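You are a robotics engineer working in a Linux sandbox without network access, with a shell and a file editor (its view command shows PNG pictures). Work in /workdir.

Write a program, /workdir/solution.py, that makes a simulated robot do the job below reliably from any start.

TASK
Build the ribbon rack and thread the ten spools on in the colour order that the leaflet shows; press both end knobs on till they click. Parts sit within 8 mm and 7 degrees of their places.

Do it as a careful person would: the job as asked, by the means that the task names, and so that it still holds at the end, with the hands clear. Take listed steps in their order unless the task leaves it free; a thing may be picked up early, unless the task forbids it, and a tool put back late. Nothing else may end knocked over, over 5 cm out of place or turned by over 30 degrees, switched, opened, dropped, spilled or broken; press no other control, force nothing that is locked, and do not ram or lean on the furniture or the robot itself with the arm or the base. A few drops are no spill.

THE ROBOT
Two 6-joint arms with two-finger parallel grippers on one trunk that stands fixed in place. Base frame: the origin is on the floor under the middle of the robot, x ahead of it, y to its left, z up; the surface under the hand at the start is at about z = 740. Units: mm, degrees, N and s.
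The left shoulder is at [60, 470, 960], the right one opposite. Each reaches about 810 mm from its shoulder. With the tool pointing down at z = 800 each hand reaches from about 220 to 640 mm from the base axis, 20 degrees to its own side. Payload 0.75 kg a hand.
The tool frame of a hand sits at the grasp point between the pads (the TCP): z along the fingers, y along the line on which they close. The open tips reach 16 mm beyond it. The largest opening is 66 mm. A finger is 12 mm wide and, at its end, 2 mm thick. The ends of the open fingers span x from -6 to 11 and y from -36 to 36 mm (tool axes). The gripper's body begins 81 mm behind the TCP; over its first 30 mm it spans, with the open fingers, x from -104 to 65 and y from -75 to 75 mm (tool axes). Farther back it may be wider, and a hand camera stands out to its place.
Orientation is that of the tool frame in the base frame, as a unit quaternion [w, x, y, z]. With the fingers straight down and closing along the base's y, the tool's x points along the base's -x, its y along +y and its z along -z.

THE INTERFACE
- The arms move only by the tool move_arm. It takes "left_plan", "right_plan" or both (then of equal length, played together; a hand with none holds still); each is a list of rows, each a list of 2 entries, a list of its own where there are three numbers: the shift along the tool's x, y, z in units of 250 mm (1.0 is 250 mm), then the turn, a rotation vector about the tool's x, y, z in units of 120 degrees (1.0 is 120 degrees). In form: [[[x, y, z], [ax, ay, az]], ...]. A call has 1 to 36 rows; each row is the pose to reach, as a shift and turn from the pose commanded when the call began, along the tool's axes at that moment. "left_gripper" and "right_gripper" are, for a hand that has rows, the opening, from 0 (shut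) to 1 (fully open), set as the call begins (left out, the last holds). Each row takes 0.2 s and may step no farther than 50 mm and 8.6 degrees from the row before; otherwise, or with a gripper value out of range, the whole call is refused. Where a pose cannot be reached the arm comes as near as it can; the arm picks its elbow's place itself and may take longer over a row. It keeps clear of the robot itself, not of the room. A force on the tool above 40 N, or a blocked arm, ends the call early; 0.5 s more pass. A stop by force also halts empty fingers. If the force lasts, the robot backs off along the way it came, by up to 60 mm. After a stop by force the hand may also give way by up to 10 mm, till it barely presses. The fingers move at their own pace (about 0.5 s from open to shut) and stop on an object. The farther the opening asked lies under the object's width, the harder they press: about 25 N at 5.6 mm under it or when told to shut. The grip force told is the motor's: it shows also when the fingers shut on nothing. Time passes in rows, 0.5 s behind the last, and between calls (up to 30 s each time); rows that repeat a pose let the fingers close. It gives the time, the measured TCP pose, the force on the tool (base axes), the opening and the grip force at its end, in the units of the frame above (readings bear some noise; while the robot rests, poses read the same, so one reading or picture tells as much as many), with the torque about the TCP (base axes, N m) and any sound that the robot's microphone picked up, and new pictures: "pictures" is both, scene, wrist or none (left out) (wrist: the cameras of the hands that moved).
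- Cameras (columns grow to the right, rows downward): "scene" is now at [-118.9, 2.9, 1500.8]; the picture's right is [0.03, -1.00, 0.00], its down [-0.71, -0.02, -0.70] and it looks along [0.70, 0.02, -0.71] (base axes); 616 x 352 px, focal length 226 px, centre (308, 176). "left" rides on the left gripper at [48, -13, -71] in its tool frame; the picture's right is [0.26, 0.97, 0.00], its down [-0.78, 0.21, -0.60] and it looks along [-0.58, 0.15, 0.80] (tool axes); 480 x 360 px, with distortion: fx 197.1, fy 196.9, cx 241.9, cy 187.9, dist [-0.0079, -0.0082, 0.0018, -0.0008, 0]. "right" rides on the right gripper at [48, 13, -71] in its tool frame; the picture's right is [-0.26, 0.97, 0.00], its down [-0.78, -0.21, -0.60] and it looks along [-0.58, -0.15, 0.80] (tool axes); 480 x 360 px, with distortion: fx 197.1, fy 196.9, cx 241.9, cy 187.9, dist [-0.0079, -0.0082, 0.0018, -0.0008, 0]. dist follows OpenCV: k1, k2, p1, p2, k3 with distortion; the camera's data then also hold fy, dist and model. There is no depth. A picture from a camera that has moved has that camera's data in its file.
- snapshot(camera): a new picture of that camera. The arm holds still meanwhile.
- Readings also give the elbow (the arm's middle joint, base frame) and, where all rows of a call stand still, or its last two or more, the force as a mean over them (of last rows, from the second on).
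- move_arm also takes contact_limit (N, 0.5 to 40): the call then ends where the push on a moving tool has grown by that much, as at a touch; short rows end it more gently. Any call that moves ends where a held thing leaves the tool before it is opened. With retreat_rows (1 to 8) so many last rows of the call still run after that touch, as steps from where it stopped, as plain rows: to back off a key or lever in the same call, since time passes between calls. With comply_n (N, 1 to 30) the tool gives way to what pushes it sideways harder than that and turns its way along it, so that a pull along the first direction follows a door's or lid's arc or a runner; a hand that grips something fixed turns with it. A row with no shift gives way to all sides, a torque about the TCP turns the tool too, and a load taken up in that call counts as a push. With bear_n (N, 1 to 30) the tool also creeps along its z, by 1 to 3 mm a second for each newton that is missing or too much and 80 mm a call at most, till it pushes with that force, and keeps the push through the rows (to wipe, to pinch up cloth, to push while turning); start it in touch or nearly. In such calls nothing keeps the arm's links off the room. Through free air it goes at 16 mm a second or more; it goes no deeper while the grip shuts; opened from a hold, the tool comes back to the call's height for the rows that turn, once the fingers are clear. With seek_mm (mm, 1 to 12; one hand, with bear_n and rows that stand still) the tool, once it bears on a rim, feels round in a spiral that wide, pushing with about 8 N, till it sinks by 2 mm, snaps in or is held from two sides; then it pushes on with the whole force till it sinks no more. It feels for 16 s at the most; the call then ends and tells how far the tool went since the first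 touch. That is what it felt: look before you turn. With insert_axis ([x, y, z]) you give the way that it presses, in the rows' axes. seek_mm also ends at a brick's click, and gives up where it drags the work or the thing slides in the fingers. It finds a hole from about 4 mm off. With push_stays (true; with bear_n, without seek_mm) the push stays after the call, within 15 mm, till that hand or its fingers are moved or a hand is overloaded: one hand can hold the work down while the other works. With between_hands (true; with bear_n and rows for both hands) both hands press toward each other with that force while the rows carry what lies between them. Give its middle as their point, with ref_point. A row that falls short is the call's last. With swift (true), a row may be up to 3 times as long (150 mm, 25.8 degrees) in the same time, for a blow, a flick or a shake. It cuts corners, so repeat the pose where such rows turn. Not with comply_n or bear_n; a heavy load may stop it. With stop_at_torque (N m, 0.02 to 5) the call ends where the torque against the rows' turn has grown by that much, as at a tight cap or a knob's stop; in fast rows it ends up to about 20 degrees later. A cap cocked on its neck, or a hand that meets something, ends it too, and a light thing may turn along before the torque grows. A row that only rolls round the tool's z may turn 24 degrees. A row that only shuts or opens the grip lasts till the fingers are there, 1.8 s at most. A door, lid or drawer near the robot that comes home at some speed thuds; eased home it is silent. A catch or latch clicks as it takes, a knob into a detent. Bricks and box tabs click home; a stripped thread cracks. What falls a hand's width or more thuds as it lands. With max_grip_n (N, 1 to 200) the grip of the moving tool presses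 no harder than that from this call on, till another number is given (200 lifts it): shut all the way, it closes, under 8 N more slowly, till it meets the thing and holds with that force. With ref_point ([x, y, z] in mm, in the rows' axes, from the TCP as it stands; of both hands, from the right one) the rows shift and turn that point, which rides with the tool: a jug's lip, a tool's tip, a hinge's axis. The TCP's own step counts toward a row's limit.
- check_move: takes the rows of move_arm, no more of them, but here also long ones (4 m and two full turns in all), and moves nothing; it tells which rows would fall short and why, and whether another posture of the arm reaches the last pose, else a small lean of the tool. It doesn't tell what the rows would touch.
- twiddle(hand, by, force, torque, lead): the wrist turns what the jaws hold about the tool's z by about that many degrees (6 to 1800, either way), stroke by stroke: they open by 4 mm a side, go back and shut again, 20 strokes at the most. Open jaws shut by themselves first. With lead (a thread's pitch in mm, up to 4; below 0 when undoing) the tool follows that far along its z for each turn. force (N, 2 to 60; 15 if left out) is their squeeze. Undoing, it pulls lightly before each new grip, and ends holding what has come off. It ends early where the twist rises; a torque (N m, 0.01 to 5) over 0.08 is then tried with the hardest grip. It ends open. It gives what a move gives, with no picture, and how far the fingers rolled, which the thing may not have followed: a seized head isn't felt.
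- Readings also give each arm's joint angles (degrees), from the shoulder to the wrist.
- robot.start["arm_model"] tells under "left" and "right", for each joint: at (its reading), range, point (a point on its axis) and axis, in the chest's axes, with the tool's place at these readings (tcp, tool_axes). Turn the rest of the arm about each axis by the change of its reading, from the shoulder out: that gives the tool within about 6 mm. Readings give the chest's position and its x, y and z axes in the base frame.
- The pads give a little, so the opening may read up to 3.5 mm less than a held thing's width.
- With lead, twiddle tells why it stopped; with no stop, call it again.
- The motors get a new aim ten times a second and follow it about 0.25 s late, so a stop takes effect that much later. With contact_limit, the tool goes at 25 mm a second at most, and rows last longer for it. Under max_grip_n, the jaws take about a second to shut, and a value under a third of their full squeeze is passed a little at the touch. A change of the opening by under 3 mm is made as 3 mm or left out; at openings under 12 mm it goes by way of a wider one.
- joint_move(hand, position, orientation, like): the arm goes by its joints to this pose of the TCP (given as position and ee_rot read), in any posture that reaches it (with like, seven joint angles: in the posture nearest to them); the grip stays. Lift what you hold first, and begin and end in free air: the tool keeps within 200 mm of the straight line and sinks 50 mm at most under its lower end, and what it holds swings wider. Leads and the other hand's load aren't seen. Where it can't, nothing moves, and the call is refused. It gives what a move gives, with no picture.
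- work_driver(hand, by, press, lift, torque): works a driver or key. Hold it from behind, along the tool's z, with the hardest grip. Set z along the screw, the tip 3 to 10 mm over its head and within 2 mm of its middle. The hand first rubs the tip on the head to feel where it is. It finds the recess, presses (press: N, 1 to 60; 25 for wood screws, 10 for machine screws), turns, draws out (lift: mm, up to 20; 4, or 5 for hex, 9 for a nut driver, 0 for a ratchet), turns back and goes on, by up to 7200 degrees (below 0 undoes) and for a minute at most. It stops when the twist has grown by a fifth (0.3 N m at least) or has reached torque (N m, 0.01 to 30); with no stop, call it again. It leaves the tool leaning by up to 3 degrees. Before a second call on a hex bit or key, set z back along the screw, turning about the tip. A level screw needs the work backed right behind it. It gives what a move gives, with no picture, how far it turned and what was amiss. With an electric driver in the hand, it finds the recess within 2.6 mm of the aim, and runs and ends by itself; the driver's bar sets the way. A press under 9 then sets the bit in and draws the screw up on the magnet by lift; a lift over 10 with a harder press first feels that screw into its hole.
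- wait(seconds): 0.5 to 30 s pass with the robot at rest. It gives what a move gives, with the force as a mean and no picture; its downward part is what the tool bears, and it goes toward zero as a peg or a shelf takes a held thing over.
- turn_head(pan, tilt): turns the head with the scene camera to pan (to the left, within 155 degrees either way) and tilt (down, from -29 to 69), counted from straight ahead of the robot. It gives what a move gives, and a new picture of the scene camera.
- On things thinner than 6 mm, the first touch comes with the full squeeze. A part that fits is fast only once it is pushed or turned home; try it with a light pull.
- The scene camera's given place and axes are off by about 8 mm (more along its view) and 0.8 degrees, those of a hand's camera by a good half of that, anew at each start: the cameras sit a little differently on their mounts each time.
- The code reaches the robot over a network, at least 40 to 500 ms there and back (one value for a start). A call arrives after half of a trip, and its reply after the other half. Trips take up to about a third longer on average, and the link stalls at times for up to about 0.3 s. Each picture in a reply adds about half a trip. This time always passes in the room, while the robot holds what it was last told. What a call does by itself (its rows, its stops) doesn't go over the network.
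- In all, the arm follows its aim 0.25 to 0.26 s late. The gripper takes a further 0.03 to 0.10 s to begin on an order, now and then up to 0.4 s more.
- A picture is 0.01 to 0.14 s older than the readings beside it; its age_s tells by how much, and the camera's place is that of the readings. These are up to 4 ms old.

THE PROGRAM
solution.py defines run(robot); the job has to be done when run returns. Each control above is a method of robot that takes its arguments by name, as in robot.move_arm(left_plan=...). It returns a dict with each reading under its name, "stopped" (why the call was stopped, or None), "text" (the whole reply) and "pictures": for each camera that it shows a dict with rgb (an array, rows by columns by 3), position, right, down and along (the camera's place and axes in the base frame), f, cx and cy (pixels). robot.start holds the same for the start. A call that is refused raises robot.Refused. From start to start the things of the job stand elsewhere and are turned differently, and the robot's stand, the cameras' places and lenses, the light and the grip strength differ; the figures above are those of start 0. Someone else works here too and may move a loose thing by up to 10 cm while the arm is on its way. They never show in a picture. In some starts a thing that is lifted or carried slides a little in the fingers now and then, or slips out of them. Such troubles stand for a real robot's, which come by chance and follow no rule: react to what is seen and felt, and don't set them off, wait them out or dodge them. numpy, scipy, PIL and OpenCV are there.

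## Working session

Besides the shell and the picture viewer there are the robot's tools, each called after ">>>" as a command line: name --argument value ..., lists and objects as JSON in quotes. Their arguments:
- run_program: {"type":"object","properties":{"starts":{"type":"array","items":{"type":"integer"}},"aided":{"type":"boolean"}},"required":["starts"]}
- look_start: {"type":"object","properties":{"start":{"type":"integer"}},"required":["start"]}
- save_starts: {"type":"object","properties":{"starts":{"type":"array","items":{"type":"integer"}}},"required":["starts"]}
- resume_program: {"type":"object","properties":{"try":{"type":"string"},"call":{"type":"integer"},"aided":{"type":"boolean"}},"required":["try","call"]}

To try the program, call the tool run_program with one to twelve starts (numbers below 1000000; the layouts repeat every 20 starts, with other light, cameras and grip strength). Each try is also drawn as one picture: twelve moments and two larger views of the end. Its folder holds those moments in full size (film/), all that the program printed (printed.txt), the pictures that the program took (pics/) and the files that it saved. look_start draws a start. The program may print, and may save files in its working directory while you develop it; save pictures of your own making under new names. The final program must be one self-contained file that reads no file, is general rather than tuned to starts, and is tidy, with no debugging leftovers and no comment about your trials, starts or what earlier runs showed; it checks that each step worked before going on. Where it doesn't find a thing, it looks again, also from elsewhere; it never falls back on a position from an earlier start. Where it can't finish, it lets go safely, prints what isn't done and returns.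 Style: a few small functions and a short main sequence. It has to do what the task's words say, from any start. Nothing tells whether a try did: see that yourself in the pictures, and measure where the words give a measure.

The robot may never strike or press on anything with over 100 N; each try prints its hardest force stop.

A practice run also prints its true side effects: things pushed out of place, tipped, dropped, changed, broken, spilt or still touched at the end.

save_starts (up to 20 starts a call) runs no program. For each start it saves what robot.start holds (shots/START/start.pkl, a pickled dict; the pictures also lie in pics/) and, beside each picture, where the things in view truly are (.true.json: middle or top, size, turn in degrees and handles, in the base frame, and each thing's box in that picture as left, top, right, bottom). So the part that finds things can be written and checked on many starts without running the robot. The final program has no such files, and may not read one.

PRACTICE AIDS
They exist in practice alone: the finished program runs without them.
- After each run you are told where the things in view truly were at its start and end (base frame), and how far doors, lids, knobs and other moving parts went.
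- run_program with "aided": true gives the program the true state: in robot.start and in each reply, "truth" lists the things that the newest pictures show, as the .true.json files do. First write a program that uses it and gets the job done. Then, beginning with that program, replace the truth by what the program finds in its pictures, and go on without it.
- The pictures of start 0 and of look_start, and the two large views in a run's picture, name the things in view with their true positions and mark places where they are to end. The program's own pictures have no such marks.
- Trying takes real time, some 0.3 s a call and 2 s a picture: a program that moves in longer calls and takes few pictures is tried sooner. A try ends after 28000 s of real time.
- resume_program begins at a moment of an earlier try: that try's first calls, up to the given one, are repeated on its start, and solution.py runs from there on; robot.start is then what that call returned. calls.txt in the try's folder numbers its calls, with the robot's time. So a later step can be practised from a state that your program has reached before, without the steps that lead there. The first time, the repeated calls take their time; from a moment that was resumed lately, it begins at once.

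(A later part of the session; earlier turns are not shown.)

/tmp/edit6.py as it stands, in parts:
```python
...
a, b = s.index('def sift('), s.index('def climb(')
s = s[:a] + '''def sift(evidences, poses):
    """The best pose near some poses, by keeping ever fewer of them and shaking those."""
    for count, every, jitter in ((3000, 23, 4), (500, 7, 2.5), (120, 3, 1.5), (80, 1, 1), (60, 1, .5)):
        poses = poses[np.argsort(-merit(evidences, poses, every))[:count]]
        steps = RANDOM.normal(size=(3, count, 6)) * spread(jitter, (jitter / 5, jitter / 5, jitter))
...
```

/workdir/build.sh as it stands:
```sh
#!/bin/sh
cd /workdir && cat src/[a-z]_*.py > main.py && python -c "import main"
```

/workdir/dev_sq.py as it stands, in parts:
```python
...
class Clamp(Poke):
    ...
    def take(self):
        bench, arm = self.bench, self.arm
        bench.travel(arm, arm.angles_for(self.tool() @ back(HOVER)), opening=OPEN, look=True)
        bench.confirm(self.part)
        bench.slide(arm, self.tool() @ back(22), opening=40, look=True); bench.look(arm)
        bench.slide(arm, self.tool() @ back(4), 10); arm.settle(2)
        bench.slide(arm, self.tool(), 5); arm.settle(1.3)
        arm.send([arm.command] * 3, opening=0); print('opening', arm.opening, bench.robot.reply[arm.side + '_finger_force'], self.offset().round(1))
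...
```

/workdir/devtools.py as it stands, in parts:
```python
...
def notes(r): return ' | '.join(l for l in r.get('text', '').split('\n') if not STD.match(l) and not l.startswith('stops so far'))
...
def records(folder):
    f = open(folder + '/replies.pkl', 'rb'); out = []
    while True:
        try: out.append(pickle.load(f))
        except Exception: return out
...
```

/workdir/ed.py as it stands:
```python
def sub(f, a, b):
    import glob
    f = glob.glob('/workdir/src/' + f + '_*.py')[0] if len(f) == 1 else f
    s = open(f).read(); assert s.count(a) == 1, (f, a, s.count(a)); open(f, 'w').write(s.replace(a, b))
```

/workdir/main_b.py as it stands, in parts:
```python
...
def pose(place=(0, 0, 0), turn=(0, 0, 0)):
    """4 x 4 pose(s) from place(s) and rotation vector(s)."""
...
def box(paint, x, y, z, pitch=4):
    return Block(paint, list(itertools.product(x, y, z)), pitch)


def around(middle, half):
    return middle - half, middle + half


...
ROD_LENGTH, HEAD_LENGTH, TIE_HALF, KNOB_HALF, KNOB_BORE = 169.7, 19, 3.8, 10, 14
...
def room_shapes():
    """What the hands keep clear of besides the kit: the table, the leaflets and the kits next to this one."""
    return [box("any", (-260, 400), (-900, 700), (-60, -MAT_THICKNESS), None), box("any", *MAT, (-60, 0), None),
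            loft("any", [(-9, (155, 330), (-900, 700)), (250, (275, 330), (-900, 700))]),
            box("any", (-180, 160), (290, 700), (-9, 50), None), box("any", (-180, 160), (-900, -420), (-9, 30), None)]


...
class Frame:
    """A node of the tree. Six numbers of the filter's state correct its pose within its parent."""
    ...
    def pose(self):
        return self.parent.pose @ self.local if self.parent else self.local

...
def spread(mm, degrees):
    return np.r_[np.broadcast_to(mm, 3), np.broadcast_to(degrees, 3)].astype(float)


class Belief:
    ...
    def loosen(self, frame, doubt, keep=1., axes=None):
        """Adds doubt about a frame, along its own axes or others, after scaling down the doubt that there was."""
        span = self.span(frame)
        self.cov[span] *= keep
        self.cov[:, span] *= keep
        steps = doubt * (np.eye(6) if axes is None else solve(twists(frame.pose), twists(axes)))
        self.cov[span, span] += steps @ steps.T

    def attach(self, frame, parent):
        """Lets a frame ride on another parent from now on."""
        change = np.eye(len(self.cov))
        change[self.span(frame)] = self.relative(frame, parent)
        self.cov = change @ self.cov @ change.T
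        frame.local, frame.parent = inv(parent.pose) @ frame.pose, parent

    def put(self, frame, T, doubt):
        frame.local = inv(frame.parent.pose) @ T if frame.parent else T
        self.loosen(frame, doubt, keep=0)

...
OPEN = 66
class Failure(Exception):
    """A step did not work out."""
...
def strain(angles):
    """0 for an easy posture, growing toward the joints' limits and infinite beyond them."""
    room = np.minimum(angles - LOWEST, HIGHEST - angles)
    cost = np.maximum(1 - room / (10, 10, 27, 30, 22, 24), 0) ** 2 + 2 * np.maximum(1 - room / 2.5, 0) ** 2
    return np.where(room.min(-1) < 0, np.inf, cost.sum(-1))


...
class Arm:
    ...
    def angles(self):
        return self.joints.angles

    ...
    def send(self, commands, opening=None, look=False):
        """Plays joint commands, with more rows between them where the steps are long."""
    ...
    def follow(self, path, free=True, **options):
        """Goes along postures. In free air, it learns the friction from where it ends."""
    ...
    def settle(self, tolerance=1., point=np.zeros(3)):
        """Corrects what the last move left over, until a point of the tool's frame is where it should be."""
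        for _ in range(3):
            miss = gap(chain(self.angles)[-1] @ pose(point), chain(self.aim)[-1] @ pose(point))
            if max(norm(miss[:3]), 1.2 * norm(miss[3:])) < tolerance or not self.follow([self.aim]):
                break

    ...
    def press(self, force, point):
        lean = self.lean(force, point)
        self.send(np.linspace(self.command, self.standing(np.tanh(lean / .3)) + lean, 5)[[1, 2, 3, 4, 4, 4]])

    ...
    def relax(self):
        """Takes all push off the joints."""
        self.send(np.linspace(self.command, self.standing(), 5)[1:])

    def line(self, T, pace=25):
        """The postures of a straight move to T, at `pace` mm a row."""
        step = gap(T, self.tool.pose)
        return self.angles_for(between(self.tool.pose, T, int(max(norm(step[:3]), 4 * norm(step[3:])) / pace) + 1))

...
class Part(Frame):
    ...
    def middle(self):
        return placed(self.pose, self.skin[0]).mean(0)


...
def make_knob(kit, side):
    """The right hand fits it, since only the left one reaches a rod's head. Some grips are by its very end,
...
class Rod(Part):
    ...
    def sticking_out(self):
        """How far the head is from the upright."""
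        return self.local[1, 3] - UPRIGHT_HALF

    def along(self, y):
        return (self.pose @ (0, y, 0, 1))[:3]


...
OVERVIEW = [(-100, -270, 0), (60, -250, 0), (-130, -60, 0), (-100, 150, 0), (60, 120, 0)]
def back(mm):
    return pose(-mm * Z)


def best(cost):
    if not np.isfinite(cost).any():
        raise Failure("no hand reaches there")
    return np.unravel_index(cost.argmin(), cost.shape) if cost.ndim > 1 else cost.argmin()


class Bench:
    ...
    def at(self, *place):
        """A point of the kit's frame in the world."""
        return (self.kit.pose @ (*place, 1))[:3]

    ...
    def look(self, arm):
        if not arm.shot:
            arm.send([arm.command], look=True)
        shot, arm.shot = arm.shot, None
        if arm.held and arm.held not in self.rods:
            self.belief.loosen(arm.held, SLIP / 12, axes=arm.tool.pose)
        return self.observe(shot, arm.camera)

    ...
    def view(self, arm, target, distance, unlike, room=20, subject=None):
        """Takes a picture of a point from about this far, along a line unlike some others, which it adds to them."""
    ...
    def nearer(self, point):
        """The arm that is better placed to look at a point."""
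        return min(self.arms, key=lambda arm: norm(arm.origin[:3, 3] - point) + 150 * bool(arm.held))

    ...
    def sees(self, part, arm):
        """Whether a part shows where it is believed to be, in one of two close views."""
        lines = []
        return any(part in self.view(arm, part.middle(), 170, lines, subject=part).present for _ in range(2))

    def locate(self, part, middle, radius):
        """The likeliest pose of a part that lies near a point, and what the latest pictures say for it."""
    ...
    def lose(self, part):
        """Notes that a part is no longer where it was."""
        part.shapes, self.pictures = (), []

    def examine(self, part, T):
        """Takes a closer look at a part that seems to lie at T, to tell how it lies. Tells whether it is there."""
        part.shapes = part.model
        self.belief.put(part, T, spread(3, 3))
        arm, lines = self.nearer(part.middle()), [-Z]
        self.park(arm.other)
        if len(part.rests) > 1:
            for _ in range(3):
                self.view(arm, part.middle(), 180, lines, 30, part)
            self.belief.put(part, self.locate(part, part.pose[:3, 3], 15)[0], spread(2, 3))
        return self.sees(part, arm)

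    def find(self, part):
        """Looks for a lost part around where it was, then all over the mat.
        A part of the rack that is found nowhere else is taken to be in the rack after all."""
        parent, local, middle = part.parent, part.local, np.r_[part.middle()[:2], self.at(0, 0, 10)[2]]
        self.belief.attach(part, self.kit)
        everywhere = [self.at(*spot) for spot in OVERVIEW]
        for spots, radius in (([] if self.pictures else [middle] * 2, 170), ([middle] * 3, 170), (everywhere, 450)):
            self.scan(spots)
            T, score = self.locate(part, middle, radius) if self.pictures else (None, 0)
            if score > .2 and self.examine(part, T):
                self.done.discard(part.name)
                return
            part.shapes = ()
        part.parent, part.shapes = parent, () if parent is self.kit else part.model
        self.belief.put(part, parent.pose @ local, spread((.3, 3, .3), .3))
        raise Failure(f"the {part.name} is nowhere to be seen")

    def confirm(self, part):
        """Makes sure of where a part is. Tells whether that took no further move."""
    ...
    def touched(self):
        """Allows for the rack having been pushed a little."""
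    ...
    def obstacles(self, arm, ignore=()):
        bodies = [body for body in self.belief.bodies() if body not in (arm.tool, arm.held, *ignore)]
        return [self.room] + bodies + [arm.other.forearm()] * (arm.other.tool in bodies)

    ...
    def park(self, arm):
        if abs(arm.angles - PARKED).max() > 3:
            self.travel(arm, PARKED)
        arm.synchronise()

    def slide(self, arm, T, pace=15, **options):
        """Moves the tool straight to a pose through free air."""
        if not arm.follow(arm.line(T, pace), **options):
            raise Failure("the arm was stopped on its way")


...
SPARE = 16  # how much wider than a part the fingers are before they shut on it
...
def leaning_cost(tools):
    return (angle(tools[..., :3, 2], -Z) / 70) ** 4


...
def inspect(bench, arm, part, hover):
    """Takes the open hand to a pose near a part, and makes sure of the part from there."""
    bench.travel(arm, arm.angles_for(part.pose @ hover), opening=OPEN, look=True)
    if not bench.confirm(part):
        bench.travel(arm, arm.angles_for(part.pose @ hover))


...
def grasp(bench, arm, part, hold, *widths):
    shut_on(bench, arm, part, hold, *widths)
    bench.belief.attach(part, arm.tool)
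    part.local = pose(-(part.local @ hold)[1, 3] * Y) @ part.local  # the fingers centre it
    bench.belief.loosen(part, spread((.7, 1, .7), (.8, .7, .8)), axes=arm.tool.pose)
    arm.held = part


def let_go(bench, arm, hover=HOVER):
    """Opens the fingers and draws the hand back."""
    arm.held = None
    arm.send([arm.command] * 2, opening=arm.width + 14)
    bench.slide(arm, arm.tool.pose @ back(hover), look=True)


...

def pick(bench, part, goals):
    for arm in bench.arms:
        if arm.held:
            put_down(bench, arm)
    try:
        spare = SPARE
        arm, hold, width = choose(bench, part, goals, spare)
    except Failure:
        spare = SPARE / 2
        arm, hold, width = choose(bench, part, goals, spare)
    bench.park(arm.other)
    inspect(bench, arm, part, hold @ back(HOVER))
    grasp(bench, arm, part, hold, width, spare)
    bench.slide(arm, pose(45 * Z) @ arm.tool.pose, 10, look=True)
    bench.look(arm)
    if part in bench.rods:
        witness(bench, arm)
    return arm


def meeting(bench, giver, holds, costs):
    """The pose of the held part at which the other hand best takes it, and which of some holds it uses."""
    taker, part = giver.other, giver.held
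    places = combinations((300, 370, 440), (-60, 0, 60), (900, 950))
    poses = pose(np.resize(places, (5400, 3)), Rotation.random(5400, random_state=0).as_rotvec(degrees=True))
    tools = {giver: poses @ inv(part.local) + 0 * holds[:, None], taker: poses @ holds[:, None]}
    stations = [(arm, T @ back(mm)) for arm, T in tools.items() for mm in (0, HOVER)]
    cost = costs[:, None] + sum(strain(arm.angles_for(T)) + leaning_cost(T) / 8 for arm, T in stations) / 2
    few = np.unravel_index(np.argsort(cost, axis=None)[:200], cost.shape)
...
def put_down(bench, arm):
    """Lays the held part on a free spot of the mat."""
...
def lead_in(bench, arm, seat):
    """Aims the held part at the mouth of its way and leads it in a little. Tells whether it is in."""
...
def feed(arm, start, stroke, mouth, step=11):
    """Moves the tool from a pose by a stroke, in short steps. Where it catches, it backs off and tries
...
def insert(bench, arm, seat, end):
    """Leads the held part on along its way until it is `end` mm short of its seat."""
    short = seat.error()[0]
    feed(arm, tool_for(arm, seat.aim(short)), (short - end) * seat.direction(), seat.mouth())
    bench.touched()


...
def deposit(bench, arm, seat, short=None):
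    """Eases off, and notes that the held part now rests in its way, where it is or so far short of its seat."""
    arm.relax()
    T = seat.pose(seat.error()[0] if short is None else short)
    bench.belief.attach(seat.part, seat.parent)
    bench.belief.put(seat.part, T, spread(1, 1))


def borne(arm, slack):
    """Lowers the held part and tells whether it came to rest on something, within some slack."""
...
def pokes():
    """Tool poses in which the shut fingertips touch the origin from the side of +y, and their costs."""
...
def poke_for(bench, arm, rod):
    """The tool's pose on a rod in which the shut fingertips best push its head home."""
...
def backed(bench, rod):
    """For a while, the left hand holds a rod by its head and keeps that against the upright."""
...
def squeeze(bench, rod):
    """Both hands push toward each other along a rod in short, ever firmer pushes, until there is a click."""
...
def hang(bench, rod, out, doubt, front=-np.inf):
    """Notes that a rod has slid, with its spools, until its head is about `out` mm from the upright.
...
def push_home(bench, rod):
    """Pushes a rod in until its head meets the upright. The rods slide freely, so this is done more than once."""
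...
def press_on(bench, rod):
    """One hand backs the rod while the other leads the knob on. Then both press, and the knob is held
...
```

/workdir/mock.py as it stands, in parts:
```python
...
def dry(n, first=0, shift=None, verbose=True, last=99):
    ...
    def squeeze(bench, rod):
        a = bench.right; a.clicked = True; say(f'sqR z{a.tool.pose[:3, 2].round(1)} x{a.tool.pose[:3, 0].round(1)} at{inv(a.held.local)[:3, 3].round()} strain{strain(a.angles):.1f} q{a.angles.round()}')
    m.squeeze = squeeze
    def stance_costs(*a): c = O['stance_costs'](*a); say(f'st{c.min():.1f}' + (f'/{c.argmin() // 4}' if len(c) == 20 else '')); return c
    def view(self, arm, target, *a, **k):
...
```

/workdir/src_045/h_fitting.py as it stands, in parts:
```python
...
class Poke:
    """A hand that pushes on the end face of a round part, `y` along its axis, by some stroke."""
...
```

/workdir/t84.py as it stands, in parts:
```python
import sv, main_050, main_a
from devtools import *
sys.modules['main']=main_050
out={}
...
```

```bash
cd /workdir; python - <<'E'
from ed import sub
sub('h','''def poke_for(bench, arm, rod):
    """The tool's pose on a rod in which the shut fingertips best push its head home."""
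    poses, cost = pokes()
    poses = pose(HEAD_LENGTH * Y) @ poses
    cost = cost + leaning_cost(rod.pose @ poses)
    for out, hover, opening in ((0, 0, 0), (-rod.sticking_out(), 0, 0), (15, 0, 0), (15, 45, OPEN)):
        good = np.isfinite(cost)
        tools = rod.pose @ pose(out * Y) @ poses[good] @ back(hover)
        cost[good] += bench.cost(arm, tools, opening, [arm.other.tool] + [rod] * (not hover))
    return poses[best(cost)]
''','''class Poke:
    """A push of the shut fingertips on the end of a part, which lies `end` mm along its y and may give way by
    a stroke. At first the hand only looks at the part. Within a with-block, the fingertips are at that end."""

    def __init__(self, bench, arm, part, end, stroke):
        self.bench, self.arm, self.part, self.outward = bench, arm, part, np.sign(end) * Y
        poses, cost = pokes()
        poses = pose(end * Y, 180 * (end < 0) * Z) @ poses
        cost = cost + leaning_cost(part.pose @ poses)
        for out, hover, opening in ((0, 0, 0), (-stroke, 0, 0), (15, 0, 0), (15, 45, OPEN)):
            good = np.isfinite(cost)
            tools = part.pose @ pose(out * self.outward) @ poses[good] @ back(hover)
            cost[good] += bench.cost(arm, tools, opening, [arm.other.tool] + [part] * (not hover))
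        self.touch = poses[best(cost)]
        inspect(bench, arm, part, pose(15 * self.outward) @ self.touch @ back(45))

    def tool(self, out):
        """The tool's pose with the fingertips so far off the end."""
        return self.part.pose @ pose(out * self.outward) @ self.touch

    def __enter__(self):
        self.arm.send([self.arm.command] * 2, opening=0)
        self.bench.slide(self.arm, self.tool(15))
        self.bench.slide(self.arm, self.tool(4), 4)
        self.arm.settle(2)

    def __exit__(self, *trouble):
        self.bench.touched()
        self.arm.follow(self.arm.line(self.tool(15), 5), free=False)
        self.bench.slide(self.arm, self.tool(15) @ back(45))
        self.arm.send([self.arm.command] * 2, opening=OPEN, look=True)
        self.bench.look(self.arm)
''')
sub('h','''    poke = poke_for(bench, arm, rod)
    near, clear = pose(4 * Y) @ poke, pose(15 * Y) @ poke
    inspect(bench, arm, rod, clear @ back(45))
    if rod.sticking_out() > 1:
        arm.send([arm.command] * 2, opening=0)
        bench.slide(arm, rod.pose @ clear)
        bench.slide(arm, rod.pose @ near, 4)
        arm.settle(2)
        start = rod.pose @ near
        hang(bench, rod, 0, 0)
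        left = feed(arm, start, (rod.pose @ poke - start)[:3, 3], rod.along(-60))
        arm.press(-3 * rod.pose[:3, 1], rod.along(HEAD_LENGTH))
        arm.relax()
        hang(bench, rod, left - 2, 1.5)
        bench.touched()
        arm.follow(arm.line(rod.pose @ clear, 5), free=False)
        bench.slide(arm, rod.pose @ clear @ back(45))
        arm.send([arm.command] * 2, opening=OPEN, look=True)
        bench.look(arm)
''','''    poke = Poke(bench, arm, rod, HEAD_LENGTH, rod.sticking_out())
    if rod.sticking_out() > 1:
        with poke:
            start = poke.tool(4)
            hang(bench, rod, 0, 0)
            left = feed(arm, start, (poke.tool(0) - start)[:3, 3], rod.along(-60))
            arm.press(-3 * rod.pose[:3, 1], rod.along(HEAD_LENGTH))
            arm.relax()
            hang(bench, rod, left - 2, 1.5)
''')
sub('h','''        if bench.right.clicked:
            break
    hang(bench, rod, 1, 2)
''','''        if bench.right.clicked:
            break
    rod.closed = bench.right.clicked
    hang(bench, rod, 1, 2)
''')
sub('h','''            arm.clicked = False
            if lead_in(bench, arm, seat) and borne(arm, 1.5):
                insert(bench, arm, seat, 4)
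                squeeze(bench, rod)
            if arm.clicked:
                deposit(bench, arm, seat, 0)
                return let_go(bench, arm)
''','''            arm.clicked = False
            if lead_in(bench, arm, seat) and borne(arm, 1.5):
                insert(bench, arm, seat, 4)
                squeeze(bench, rod)
                if rod.closed or borne(arm, 1.5):
                    deposit(bench, arm, seat, 0 if rod.closed else 2)
                    return let_go(bench, arm)
''')
sub('h','''    raise Failure(f"the {rod.knob.name} does not click on")


def fit_knob(bench, rod):
    if rod.knob.parent is not rod:
        push_home(bench, rod)
        press_on(bench, rod)
    bench.confirm(rod.knob)''','''    raise Failure(f"the {rod.knob.name} does not go on its rod")


def poke_on(bench, rod):
    """Presses a knob on by its end, where it can't slide in the fingers."""
    arm = bench.right
    with backed(bench, rod):
        poke, arm.clicked = Poke(bench, arm, rod.knob, -KNOB_HALF, 2), False
        with poke:
            arm.follow(arm.line(poke.tool(-1), 2), free=False)
            squeeze(bench, rod)
            bench.belief.loosen(rod.knob, spread(2 * Y, 0))
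    if not rod.closed:
        raise Failure(f"the {rod.knob.name} does not click")


def fit_knob(bench, rod):
    if rod.knob.parent is not rod:
        push_home(bench, rod)
        press_on(bench, rod)
    bench.confirm(rod.knob)
    if not rod.closed:
        push_home(bench, rod)
        poke_on(bench, rod)''')
sub('e','''make_knob(kit, side)

    def sticking''','''make_knob(kit, side)
        self.closed = False  # whether its knob has clicked

    def sticking''')
# the robot's body, tolerant views, a lost part after a failed pick
sub('a','''def within(points, ranges):''','''def trunk_shapes():
    """The robot's own body, in the world's frame."""
    return [box("any", (-200, 172), around(0, 750), (0, 840), None)]


def within(points, ranges):''')
sub('f','''        self.room = Frame("room", self.kit, shapes=room_shapes())
''','''        self.room, self.trunk = Frame("room", self.kit, shapes=room_shapes()), Frame("trunk", None, shapes=trunk_shapes())
''')
E
grep -n "obstacles(" src/*.py; cat view/t84.txt | tail -3
```

```text
src/f_bench.py:124:        cost += 2 * (render(self.obstacles(arm, [subject]), target, -lines)[0] < distance)
src/f_bench.py:226:    def obstacles(self, arm, ignore=()):
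src/f_bench.py:235:        cost[good] += crowding(clearance(self.obstacles(arm, ignore), poses[good], points, 25 + margin) - margin)
src/f_bench.py:250:            room = clearance(self.obstacles(arm), arm.pose_at(path), points)
src/f_bench.py:266:        rooms = [clearance(self.obstacles(arm), path, hand_points(round(arm.opening))).sum()
src/g_handling.py:229:    obstacles = bench.obstacles(arm, [bench.kit])[1:] + [bench.rails]
start3006 0 r20.8:0.79 r 6.4:0.81 r 3.0:0.80 l21.7:0.82 l 5.1:0.73 l 2.5:0.83 l 2.4:0.66 20s
start3018 0 r19.5:0.82 r 7.0:0.82 r 2.5:0.81 l21.6:0.82 l 4.0:0.78 l 2.9:0.79 l 1.9:0.67 15s
start3018 0 r19.6:0.81 r 7.8:0.83 r 2.7:0.81 l21.8:0.82 l 5.2:0.78 l 3.3:0.79 l 1.9:0.67 19s
```

```bash
cd /workdir; python - <<'E'
from ed import sub
sub('f','''        self.room, self.trunk = Frame("room", self.kit, shapes=room_shapes()), Frame("trunk", None, shapes=trunk_shapes())
''','''        self.room = Frame("room", self.kit, shapes=room_shapes())
        self.trunk = Frame("trunk", None, shapes=trunk_shapes())
''')
sub('f','return [self.room] + bodies +','return [self.room, self.trunk] + bodies +')
sub('f','''        """Takes a closer look at a part that seems to lie at T, to tell how it lies. Tells whether it is there."""
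        part.shapes = part.model
        self.belief.put(part, T, spread(3, 3))
        arm, lines = self.nearer(part.middle()), [-Z]
        self.park(arm.other)
        if len(part.rests) > 1:
            for _ in range(3):
                self.view(arm, part.middle(), 180, lines, 30, part)
            self.belief.put(part, self.locate(part, part.pose[:3, 3], 15)[0], spread(2, 3))
        return self.sees(part, arm)
''','''        """Takes a closer look at a lost part that seems to lie at T, to tell how it lies.
        Tells whether it is there; else it stays lost."""
        parent, local, there = part.parent, part.local, False
        part.parent, part.shapes = self.kit, part.model
        self.belief.put(part, T, spread(3, 3))
        arm, lines = self.nearer(part.middle()), [-Z]
        try:
            self.park(arm.other)
            if len(part.rests) > 1:
                for _ in range(3):
                    self.view(arm, part.middle(), 180, lines, 30, part)
                self.belief.put(part, self.locate(part, part.pose[:3, 3], 15)[0], spread(2, 3))
            there = self.sees(part, arm)
        finally:
            if not there:
                part.parent, part.shapes = parent, ()
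                self.belief.put(part, parent.pose @ local, spread((.3, 3, .3), .3))
        return there
''')
sub('f','''        parent, local, middle = part.parent, part.local, np.r_[part.middle()[:2], self.at(0, 0, 10)[2]]
        self.belief.attach(part, self.kit)
        everywhere = [self.at(*spot) for spot in OVERVIEW]
''','''        middle, everywhere = np.r_[part.middle()[:2], self.at(0, 0, 10)[2]], [self.at(*spot) for spot in OVERVIEW]
''')
sub('f','''                return
            part.shapes = ()
        part.parent, part.shapes = parent, () if parent is self.kit else part.model
        self.belief.put(part, parent.pose @ local, spread((.3, 3, .3), .3))
        raise''','''                return
        if part.parent is not self.kit:
            part.shapes = part.model
        raise''')
sub('g','''def pick(bench, part, goals):
    for arm in bench.arms:
        if arm.held:
            put_down(bench, arm)
    try:
        spare = SPARE
''','''def take(bench, part, goals):
    """Grasps a part where it lies. In a tight place, the fingers open less."""
    try:
        spare = SPARE
''')
sub('g','''    grasp(bench, arm, part, hold, width, spare)
    bench.slide(arm, pose(45''','''    grasp(bench, arm, part, hold, width, spare)
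    return arm


def pick(bench, part, goals):
    """Picks a part up. One that can't be taken is looked at anew, since it may lie otherwise than believed."""
    for arm in bench.arms:
        if arm.held:
            put_down(bench, arm)
    try:
        arm = take(bench, part, goals)
    except Failure:
        if part.parent is bench.kit:
            bench.lose(part)
        raise
    bench.slide(arm, pose(45''')
E
./build.sh; python - <<'E'
from devtools import *
n=w=0
for d in sorted(glob.glob('runs/050_*')):
    for k,(name,kw,r) in enumerate(records(d)):
        for s in ('left_plan','right_plan'):
            if s in kw and name=='move_arm':
                v=np.array([row[1] for row in kw[s]]); n+=1
                if len(v)>1 and np.linalg.norm(np.diff(v,axis=0),axis=1).max()>1: w+=1; print(d,k,s,len(v),r['stopped'],notes(r)[:100], r['time'])
print(n,w)
E
cat view/t84.txt | tail -3
```

```text
runs/050_start4000 174 right_plan 34 None  398.0
runs/050_start4000 385 right_plan 36 None  763.6
runs/050_start4000 452 left_plan 36 None  902.5
runs/050_start4000 565 left_plan 36 None  1247.5
runs/050_start4003 430 right_plan 36 None  859.0
runs/050_start4005 401 left_plan 36 None  867.6
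runs/050_start4005 485 right_plan 36 None  1100.9
runs/050_start4005 487 left_plan 36 None  1116.4
runs/050_start4007 410 left_plan 36 None  901.0
runs/050_start4007 414 left_plan 36 None  922.0
runs/050_start4012 520 left_plan 36 None  1359.2
runs/050_start4015 334 left_plan 36 None  735.9
runs/050_start4017 107 left_plan 36 None  275.4
runs/050_start4017 439 left_plan 36 None  850.6
runs/050_start4017 449 left_plan 36 None  877.5
runs/050_start4017 458 left_plan 36 None  904.0
runs/050_start4017 523 right_plan 36 None  1071.4
runs/050_start4019 424 left_plan 36 None  935.0
runs/050_start4019 511 left_plan 36 None  1210.7
5820 19
start4000 0 r20.5:0.79 r 3.3:0.85 r 2.4:0.81 l21.9:0.87 l 3.1:0.70 l 2.6:0.68 l 2.7:0.78 12s
start4000 0 r20.7:0.79 r 3.7:0.85 r 2.6:0.81 l22.2:0.87 l 4.1:0.71 l 2.6:0.68 l 2.9:0.78 14s
start4002 0 r20.4:0.83 r 3.6:0.83 r 2.7:0.86 l21.1:0.80 l 4.6:0.77 l 2.3:0.76 l 2.2:0.79 15s
```

```bash
cd /workdir; python - <<'E'
from ed import sub
sub('mock.py',"""        a = bench.right; a.clicked = True; say(f'sqR""","""        a = bench.right
        if not a.held: a.clicked = rod.closed = True; return say(f'POKE z{a.tool.pose[:3, 2].round(1)} x{a.tool.pose[:3, 0].round(1)} strain{strain(a.angles):.1f} q{a.angles.round()}')
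        say(f'sqR""")
E
pkill -f t84.py; export OPENBLAS_NUM_THREADS=1; (python mock.py 0,1,2,3,5,6,7,9,10,12 > m1.txt 2>&1 & python mock.py 13,14,15,17,18,19,4,8,11,16 > m2.txt 2>&1; wait); grep -h "calls\|FAIL\|NOVIEW\|TIGHT\|Error" m1.txt m2.txt | cut -c1-200; grep -h "knob" m1.txt m2.txt | sed 's/.*knob//; s/view[^ ]*//g' | grep -o "sqR.*" | cut -c1-330 | head -50
```

```text
Still running in the background as job /tmp/bash_jobs.1000/d623d2a509d8 (pid 8306).
```

```bash
cd /workdir; cat /tmp/bash_jobs.1000/d623d2a509d8/rc; ps aux | grep mock | head -3; grep -h "calls\|FAIL\|NOVIEW\|TIGHT\|Error" m1.txt m2.txt | cut -c1-200; grep -h "knob" m1.txt m2.txt | grep -o "^[0-9]* [a-z]* knob\|sqR.*" | cut -c1-330 | head -80
```

```text
agent     8333  0.0  0.0   4320  2632 ?        S    17:18   0:00 grep mock
0 calls 536
1 calls 542
2 calls 497
3 calls 505
5 calls 506
6 calls 507
7 calls 506
9 calls 498
10 calls 503
13 calls 503
14 calls 550
15 calls 518
17 calls 551
18 calls 504
19 calls 536
4 calls 505
8 calls 538
0 far knob
sqR z[ 0.3  0.3 -0.9] x[ 0.1 -1.  -0.3] at[ -2.  -3. -11.] strain0.0 q[ 47.  56.  45.  -2.  55. -45.] clampL z[-0.  -0.6 -0.8] at[ 0. 15.  7.] strain0.0 q[38. 84.] POKE z[ 0.   0.8 -0.6] x[0.  0.6 0.8] strain0.0 q[33. 55. 61. 60. 49. 88.] (36s)
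0 near knob
sqR z[ 0.   0.3 -1. ] x[ 0.  -1.  -0.3] at[ -2.  -3. -11.] strain0.0 q[ 49.  51.  53.  12.  64. -46.] clampL z[ 0.  -0.6 -0.8] at[ 0. 15.  7.] strain0.0 q[ 27. 106.] POKE z[-0.   0.8 -0.6] x[0.  0.6 0.8] strain0.0 q[39. 42. 87. 73. 39. 74.] (46s)
1 far knob
sqR z[-0.   0.5 -0.9] x[0.  0.9 0.5] at[ -1. -10.  12.] strain0.0 q[ 30.  45.  68.  33.  54. 103.] clampL z[ 0.  -0.6 -0.8] at[ 0. 15.  7.] strain0.0 q[46. 69.] POKE z[-0.   0.8 -0.6] x[-0.   0.6  0.8] strain0.0 q[24. 46. 80. 65. 52. 72.] (16s)
1 near knob
sqR z[-0.   0.3 -1. ] x[ 0.  -1.  -0.3] at[ -2.  -3. -11.] strain0.0 q[ 41.  36.  81.  15.  53. -57.] clampL z[-0.  -0.6 -0.8] at[ 0. 15.  7.] strain0.0 q[34. 93.] POKE z[-0.   0.8 -0.6] x[-0.   0.6  0.8] strain0.0 q[ 28.  34. 103.  77.  45.  59.] (54s)
2 far knob
sqR z[ 0.6  0.3 -0.8] x[ 0.2 -1.  -0.2] at[ -2.  -3. -11.] strain0.0 q[ 54.  60.  45. -26.  44. -27.] clampL z[-0.  -0.6 -0.8] at[ 0. 15.  7.] strain0.0 q[36. 89.] POKE z[ 0.1  0.8 -0.6] x[-0.1  0.6  0.8] strain0.0 q[39. 57. 56. 57. 39. 87.] (30s)
2 near knob
sqR z[ 0.3  0.3 -0.9] x[ 0.1 -1.  -0.3] at[ -2.  -3. -11.] strain0.0 q[ 57.  52.  53.  -7.  52. -32.] clampL z[-0.  -0.6 -0.8] at[ 0. 15.  7.] strain0.0 q[ 24. 111.] POKE z[ 0.   0.8 -0.6] x[0.  0.6 0.8] strain0.0 q[43. 47. 76. 67. 38. 84.] (35s)
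3 far knob
sqR z[ 0.1  0.3 -1. ] x[ 0.  -1.  -0.3] at[ -2.  -3. -11.] strain0.0 q[ 40.  54.  47.   9.  64. -54.] clampL z[ 0.  -0.6 -0.8] at[ 0. 15.  7.] strain0.0 q[42. 78.] POKE z[ 0.   0.8 -0.6] x[-0.   0.6  0.8] strain0.0 q[29. 49. 72. 63. 50. 79.] (38s)
3 near knob
sqR z[ 0.   0.3 -1. ] x[ 0.  -1.  -0.3] at[ -2.  -3. -11.] strain0.0 q[ 45.  43.  70.  13.  57. -51.] clampL z[ 0.  -0.6 -0.8] at[ 0. 15.  7.] strain0.0 q[ 30. 101.] POKE z[-0.   0.8 -0.6] x[-0.   0.6  0.8] strain0.0 q[34. 38. 95. 76. 42. 65.] (42s)
5 far knob
sqR z[ 0.8  0.5 -0.4] x[ 0.4 -0.9 -0.3] at[ -3. -10. -12.] strain1.6 q[ 53.  68.  42. -71.  19.   5.] clampL z[-0.  -0.6 -0.8] at[ 0. 15.  7.] strain0.0 q[43. 75.] POKE z[ 0.4  0.8 -0.5] x[ 0.5 -0.6 -0.6] strain1.1 q[  44.   67.   42.   55.   19. -110.] (15s)
5 near knob
sqR z[ 0.4  0.5 -0.8] x[-0.2  0.9  0.5] at[  1.  -6. -10.] strain0.1 q[ 54.  61.  41.   2.  39. 136.] clampL z[-0.  -0.6 -0.8] at[ 0. 15.  7.] strain0.0 q[ 29. 101.] POKE z[ 0.1  0.8 -0.6] x[-0.1  0.6  0.8] strain0.0 q[45. 59. 53. 54. 35. 94.] (29s)
6 far knob
sqR z[ 0.8  0.5 -0.4] x[ 0.4 -0.9 -0.3] at[ -3. -10. -12.] strain1.7 q[ 53.  68.  42. -70.  19.   4.] clampL z[-0.  -0.6 -0.8] at[ 0. 15.  7.] strain0.0 q[43. 75.] POKE z[ 0.4  0.8 -0.5] x[ 0.5 -0.6 -0.6] strain1.1 q[  44.   67.   42.   55.   19. -110.] (14s)
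6 near knob
sqR z[ 0.4  0.5 -0.8] x[-0.2  0.9  0.5] at[  1.  -6. -10.] strain0.1 q[ 54.  61.  41.   2.  40. 136.] clampL z[-0.  -0.6 -0.8] at[ 0. 15.  7.] strain0.0 q[ 29. 101.] POKE z[ 0.1  0.8 -0.6] x[-0.1  0.6  0.8] strain0.0 q[45. 59. 53. 54. 35. 95.] (28s)
7 far knob
sqR z[ 0.5  0.5 -0.7] x[-0.3  0.9  0.4] at[  0.  -6. -10.] strain0.3 q[ 53.  63.  40. -12.  31. 141.] clampL z[-0.  -0.6 -0.8] at[ 0. 15.  7.] strain0.0 q[35. 91.] POKE z[ 0.2  0.8 -0.6] x[ 0.3 -0.6 -0.7] strain0.1 q[ 44.  62.  47.  50.  31. -89.] (25s)
7 near knob
sqR z[ 0.6  0.3 -0.8] x[ 0.2 -1.  -0.2] at[ -2.  -3. -11.] strain0.0 q[ 64.  59.  45. -32.  48. -15.] clampL z[ 0.  -0.6 -0.8] at[ 0. 15.  7.] strain0.0 q[ 23. 114.] POKE z[ 0.   0.8 -0.6] x[0.  0.6 0.8] strain0.0 q[47. 54. 62. 59. 38. 97.] (30s)
9 far knob
sqR z[ 0.5  0.5 -0.7] x[-0.3  0.9  0.4] at[  0.  -6. -10.] strain0.2 q[ 39.  62.  43.   8.  29. 114.] clampL z[ 0.  -0.6 -0.8] at[ 0. 16.  7.] strain0.0 q[59. 46.] POKE z[ 0.3  0.8 -0.5] x[0.6 0.3 0.8] strain0.1 q[ 32.  63.  49.  62.  34. 125.] (21s)
9 near knob
sqR z[ 0.4  0.3 -0.9] x[ 0.1 -1.  -0.2] at[ -2.  -3. -11.] strain0.0 q[ 47.  56.  48.  -8.  49. -42.] clampL z[-0.  -0.6 -0.8] at[ 0. 15.  7.] strain0.0 q[41. 80.] POKE z[ 0.   0.8 -0.6] x[0.  0.6 0.8] strain0.0 q[33. 57. 56. 58. 51. 91.] (30s)
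10 far knob
sqR z[ 0.5  0.3 -0.8] x[ 0.1 -1.  -0.2] at[ -2.  -3. -11.] strain0.1 q[ 46.  60.  41. -13.  47. -42.] clampL z[ 0.  -0.6 -0.8] at[ 0. 15.  7.] strain0.0 q[47. 67.] POKE z[ 0.1  0.8 -0.6] x[ 0.1 -0.6 -0.8] strain0.0 q[ 32.  60.  50.  55.  46. -94.] (29s)
10 near knob
sqR z[ 0.2  0.3 -0.9] x[ 0.1 -1.  -0.3] at[ -2.  -3. -11.] strain0.0 q[ 48.  53.  51.   2.  56. -45.] clampL z[ 0.  -0.6 -0.8] at[ 0. 15.  7.] strain0.0 q[33. 94.] POKE z[-0.   0.8 -0.6] x[0.  0.6 0.8] strain0.0 q[36. 49. 73. 65. 44. 82.] (34s)
13 far knob
sqR z[ 0.3  0.3 -0.9] x[ 0.1 -1.  -0.3] at[ -2.  -3. -11.] strain0.0 q[ 47.  56.  45.  -2.  55. -45.] clampL z[-0.  -0.6 -0.8] at[ 0. 15.  7.] strain0.0 q[38. 84.] POKE z[ 0.   0.8 -0.6] x[0.  0.6 0.8] strain0.0 q[33. 55. 61. 60. 49. 88.] (36s)
13 near knob
sqR z[ 0.   0.3 -1. ] x[ 0.  -1.  -0.3] at[ -2.  -3. -11.] strain0.0 q[ 49.  51.  54.  12.  64. -46.] clampL z[-0.  -0.6 -0.8] at[ 0. 15.  7.] strain0.0 q[ 27. 107.] POKE z[-0.   0.8 -0.6] x[0.  0.6 0.8] strain0.0 q[39. 42. 87. 73. 39. 74.] (41s)
14 far knob
sqR z[ 0.6  0.3 -0.8] x[ 0.2 -1.  -0.2] at[ -2.  -3. -11.] strain0.0 q[ 40.  58.  48. -16.  37. -45.] clampL z[ 0.1 -0.6 -0.8] at[-1. 15.  7.] strain0.0 q[56. 50.] POKE z[ 0.2  0.8 -0.6] x[ 0.3 -0.6 -0.7] strain0.0 q[  26.   61.   50.   59.   44. -108.] (25s)
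14 near knob
sqR z[ 0.2  0.3 -0.9] x[ 0.1 -1.  -0.3] at[ -2.  -3. -11.] strain0.0 q[ 41.  53.  51.   5.  57. -53.] clampL z[ 0.  -0.6 -0.8] at[ 0. 15.  7.] strain0.0 q[44. 73.] POKE z[-0.   0.8 -0.6] x[-0.   0.6  0.8] strain0.0 q[28. 52. 67. 61. 51. 81.] (45s)
15 far knob
sqR z[ 0.5  0.5 -0.7] x[-0.3  0.9  0.4] at[  0.  -6. -10.] strain0.3 q[ 53.  63.  40. -12.  31. 141.] clampL z[-0.  -0.6 -0.8] at[ 0. 15.  7.] strain0.0 q[35. 91.] POKE z[ 0.2  0.8 -0.6] x[ 0.3 -0.6 -0.7] strain0.1 q[ 44.  62.  47.  50.  31. -90.] (24s)
15 near knob
sqR z[ 0.6  0.3 -0.8] x[ 0.2 -1.  -0.2] at[ -2.  -3. -11.] strain0.0 q[ 64.  59.  45. -32.  48. -15.] clampL z[ 0.  -0.6 -0.8] at[ 0. 15.  7.] strain0.0 q[ 22. 114.] POKE z[-0.   0.8 -0.6] x[0.  0.6 0.8] strain0.0 q[47. 54. 62. 59. 38. 97.] (30s)
17 far knob
sqR z[ 0.6  0.3 -0.8] x[ 0.2 -1.  -0.2] at[ -2.  -3. -11.] strain0.0 q[ 40.  58.  48. -16.  37. -45.] clampL z[ 0.1 -0.6 -0.8] at[-1. 15.  7.] strain0.0 q[56. 50.] POKE z[ 0.2  0.8 -0.6] x[ 0.3 -0.6 -0.7] strain0.0 q[  26.   61.   50.   59.   44. -108.] (24s)
17 near knob
sqR z[ 0.2  0.3 -0.9] x[ 0.1 -1.  -0.3] at[ -2.  -3. -11.] strain0.0 q[ 41.  53.  51.   5.  57. -53.] clampL z[ 0.  -0.6 -0.8] at[ 0. 15.  7.] strain0.0 q[44. 73.] POKE z[-0.   0.8 -0.6] x[-0.   0.6  0.8] strain0.0 q[28. 52. 67. 61. 51. 81.] (36s)
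18 far knob
sqR z[ 0.5  0.3 -0.8] x[ 0.1 -1.  -0.2] at[ -2.  -3. -11.] strain0.1 q[ 46.  60.  41. -13.  47. -42.] clampL z[ 0.  -0.6 -0.8] at[ 0. 15.  7.] strain0.0 q[47. 67.] POKE z[ 0.1  0.8 -0.6] x[ 0.1 -0.6 -0.8] strain0.0 q[ 32.  60.  50.  55.  46. -94.] (31s)
18 near knob
sqR z[ 0.2  0.3 -0.9] x[ 0.1 -1.  -0.3] at[ -2.  -3. -11.] strain0.0 q[ 48.  53.  51.   2.  56. -45.] clampL z[ 0.  -0.6 -0.8] at[ 0. 15.  7.] strain0.0 q[33. 94.] POKE z[-0.   0.8 -0.6] x[0.  0.6 0.8] strain0.0 q[36. 49. 73. 65. 44. 82.] (34s)
19 far knob
sqR z[ 0.1  0.3 -1. ] x[ 0.  -1.  -0.3] at[ -2.  -3. -11.] strain0.0 q[ 40.  54.  47.   9.  64. -54.] clampL z[ 0.  -0.6 -0.8] at[ 0. 15.  7.] strain0.0 q[42. 78.] POKE z[ 0.   0.8 -0.6] x[-0.   0.6  0.8] strain0.0 q[29. 49. 72. 63. 50. 79.] (32s)
19 near knob
sqR z[ 0.   0.3 -1. ] x[ 0.  -1.  -0.3] at[ -2.  -3. -11.] strain0.0 q[ 45.  43.  69.  13.  57. -51.] clampL z[ 0.  -0.6 -0.8] at[ 0. 15.  7.] strain0.0 q[ 30. 100.] POKE z[-0.   0.8 -0.6] x[-0.   0.6  0.8] strain0.0 q[34. 38. 95. 76. 42. 65.] (39s)
4 far knob
sqR z[ 0.1  0.3 -1. ] x[ 0.  -1.  -0.3] at[ -2.  -3. -11.] strain0.0 q[ 40.  54.  47.   9.  64. -54.] clampL z[ 0.  -0.6 -0.8] at[ 0. 15.  7.] strain0.0 q[42. 78.] POKE z[ 0.   0.8 -0.6] x[-0.   0.6  0.8] strain0.0 q[29. 49. 72. 63. 50. 79.] (34s)
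4 near knob
sqR z[ 0.   0.3 -1. ] x[ 0.  -1.  -0.3] at[ -2.  -3. -11.] strain0.0 q[ 45.  43.  69.  13.  57. -51.] clampL z[ 0.  -0.6 -0.8] at[ 0. 15.  7.] strain0.0 q[ 30. 101.] POKE z[-0.   0.8 -0.6] x[-0.   0.6  0.8] strain0.0 q[34. 38. 95. 76. 42. 65.] (38s)
8 far knob
sqR z[ 0.3  0.3 -0.9] x[ 0.1 -1.  -0.3] at[ -2.  -3. -11.] strain0.0 q[ 47.  56.  45.  -2.  55. -45.] clampL z[-0.  -0.6 -0.8] at[ 0. 15.  7.] strain0.0 q[38. 84.] POKE z[-0.   0.8 -0.6] x[0.  0.6 0.8] strain0.0 q[33. 55. 61. 60. 49. 88.] (31s)
8 near knob
sqR z[ 0.   0.3 -1. ] x[ 0.  -1.  -0.3] at[ -2.  -3. -11.] strain0.0 q[ 49.  51.  53.  12.  64. -46.] clampL z[ 0.  -0.6 -0.8] at[ 0. 15.  7.] strain0.0 q[ 26. 106.] POKE z[-0.   0.8 -0.6] x[0.  0.6 0.8] strain0.0 q[39. 42. 87. 73. 39. 74.] (36s)
11 far knob
sqR z[ 0.6  0.3 -0.8] x[ 0.2 -1.  -0.2] at[ -2.  -3. -11.] strain0.0 q[ 54.  59.  45. -26.  44. -27.] clampL z[-0.  -0.6 -0.8] at[ 0. 15.  7.] strain0.0 q[36. 88.] POKE z[ 0.1  0.8 -0.6] x[-0.1  0.6  0.8] strain0.0 q[39. 57. 56. 57. 39. 87.] (29s)cat: /tmp/bash_jobs.1000/d623d2a509d8/rc: No such file or directory
```

```bash
cd /workdir; ps aux | grep -E "mock|python" | grep -v grep; tail -5 m1.txt m2.txt; ls; cat full.py; wc -l src/*.py main.py
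```

```text
__pycache__
armdata.pkl
ba.pkl
base0.py
base1017.pkl
build.sh
ck371_1017.pkl
crop.py
dev.py
dev_knob.py
dev_rods.py
dev_sq.py
devtools.py
e1.py
e2.py
e3.py
e4.py
e5.py
e6.py
e7.py
e8.py
ed.py
fingers.pkl
fsets.pkl
full.py
m1.txt
m2.txt
main.py
main_050.py
main_a.py
main_b.py
mock.py
mode.txt
p1.py
p2.py
p3.py
p4.py
p5.py
picplay.py
pics
playback.py
plot.py
pnp0.py
poses0.pkl
replay.py
res.py
rods.py
rp.py
runs
shots
show.sh
solution.py
src
src_036
src_045
src_047
src_048b
src_050
start0
surveys
sv.py
sv_make.py
t1.py
t10.py
t11.py
t12.py
t13.py
t14.py
t15.py
t16.py
t17.py
t18.py
t19.py
t2.py
t2.txt
t20.py
t21.py
t22.py
t23.py
t3.py
t30.py
t31.py
t32.py
t33.py
t34.py
t35.py
t36.py
t37.py
t38.py
t39.py
t4.py
t40.py
t41.py
t42.py
t43.py
t44.py
t45.py
t5.py
t50.py
t51.py
t52.py
t53.py
t6.py
t60.py
t61.py
t62.py
t63.py
t64.py
t65.py
t66.py
t7.py
t70.py
t71.py
t72.py
t73.py
t74.py
t75.py
t76.py
t77.py
t78.py
t79.py
t8.py
t80.py
t81.py
t82.py
t83.py
t84.py
t9.py
tile.py
tints.py
view
vis0.py
import sys; sys.path.insert(0, '/workdir')
from devtools import *
import main as m
def run(robot):
    rec = Recorder(robot); instrument(m, rec)
    m.run(rec)
    log('END', rec.calls, rec.reply['time'])
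   319 src/a_shapes.py
   113 src/b_belief.py
   355 src/c_vision.py
   254 src/d_arm.py
   123 src/e_parts.py
   285 src/f_bench.py
   251 src/g_handling.py
   414 src/h_fitting.py
   111 src/z_main.py
  2225 main.py
  4450 totaltail: option used in invalid context -- 5
```

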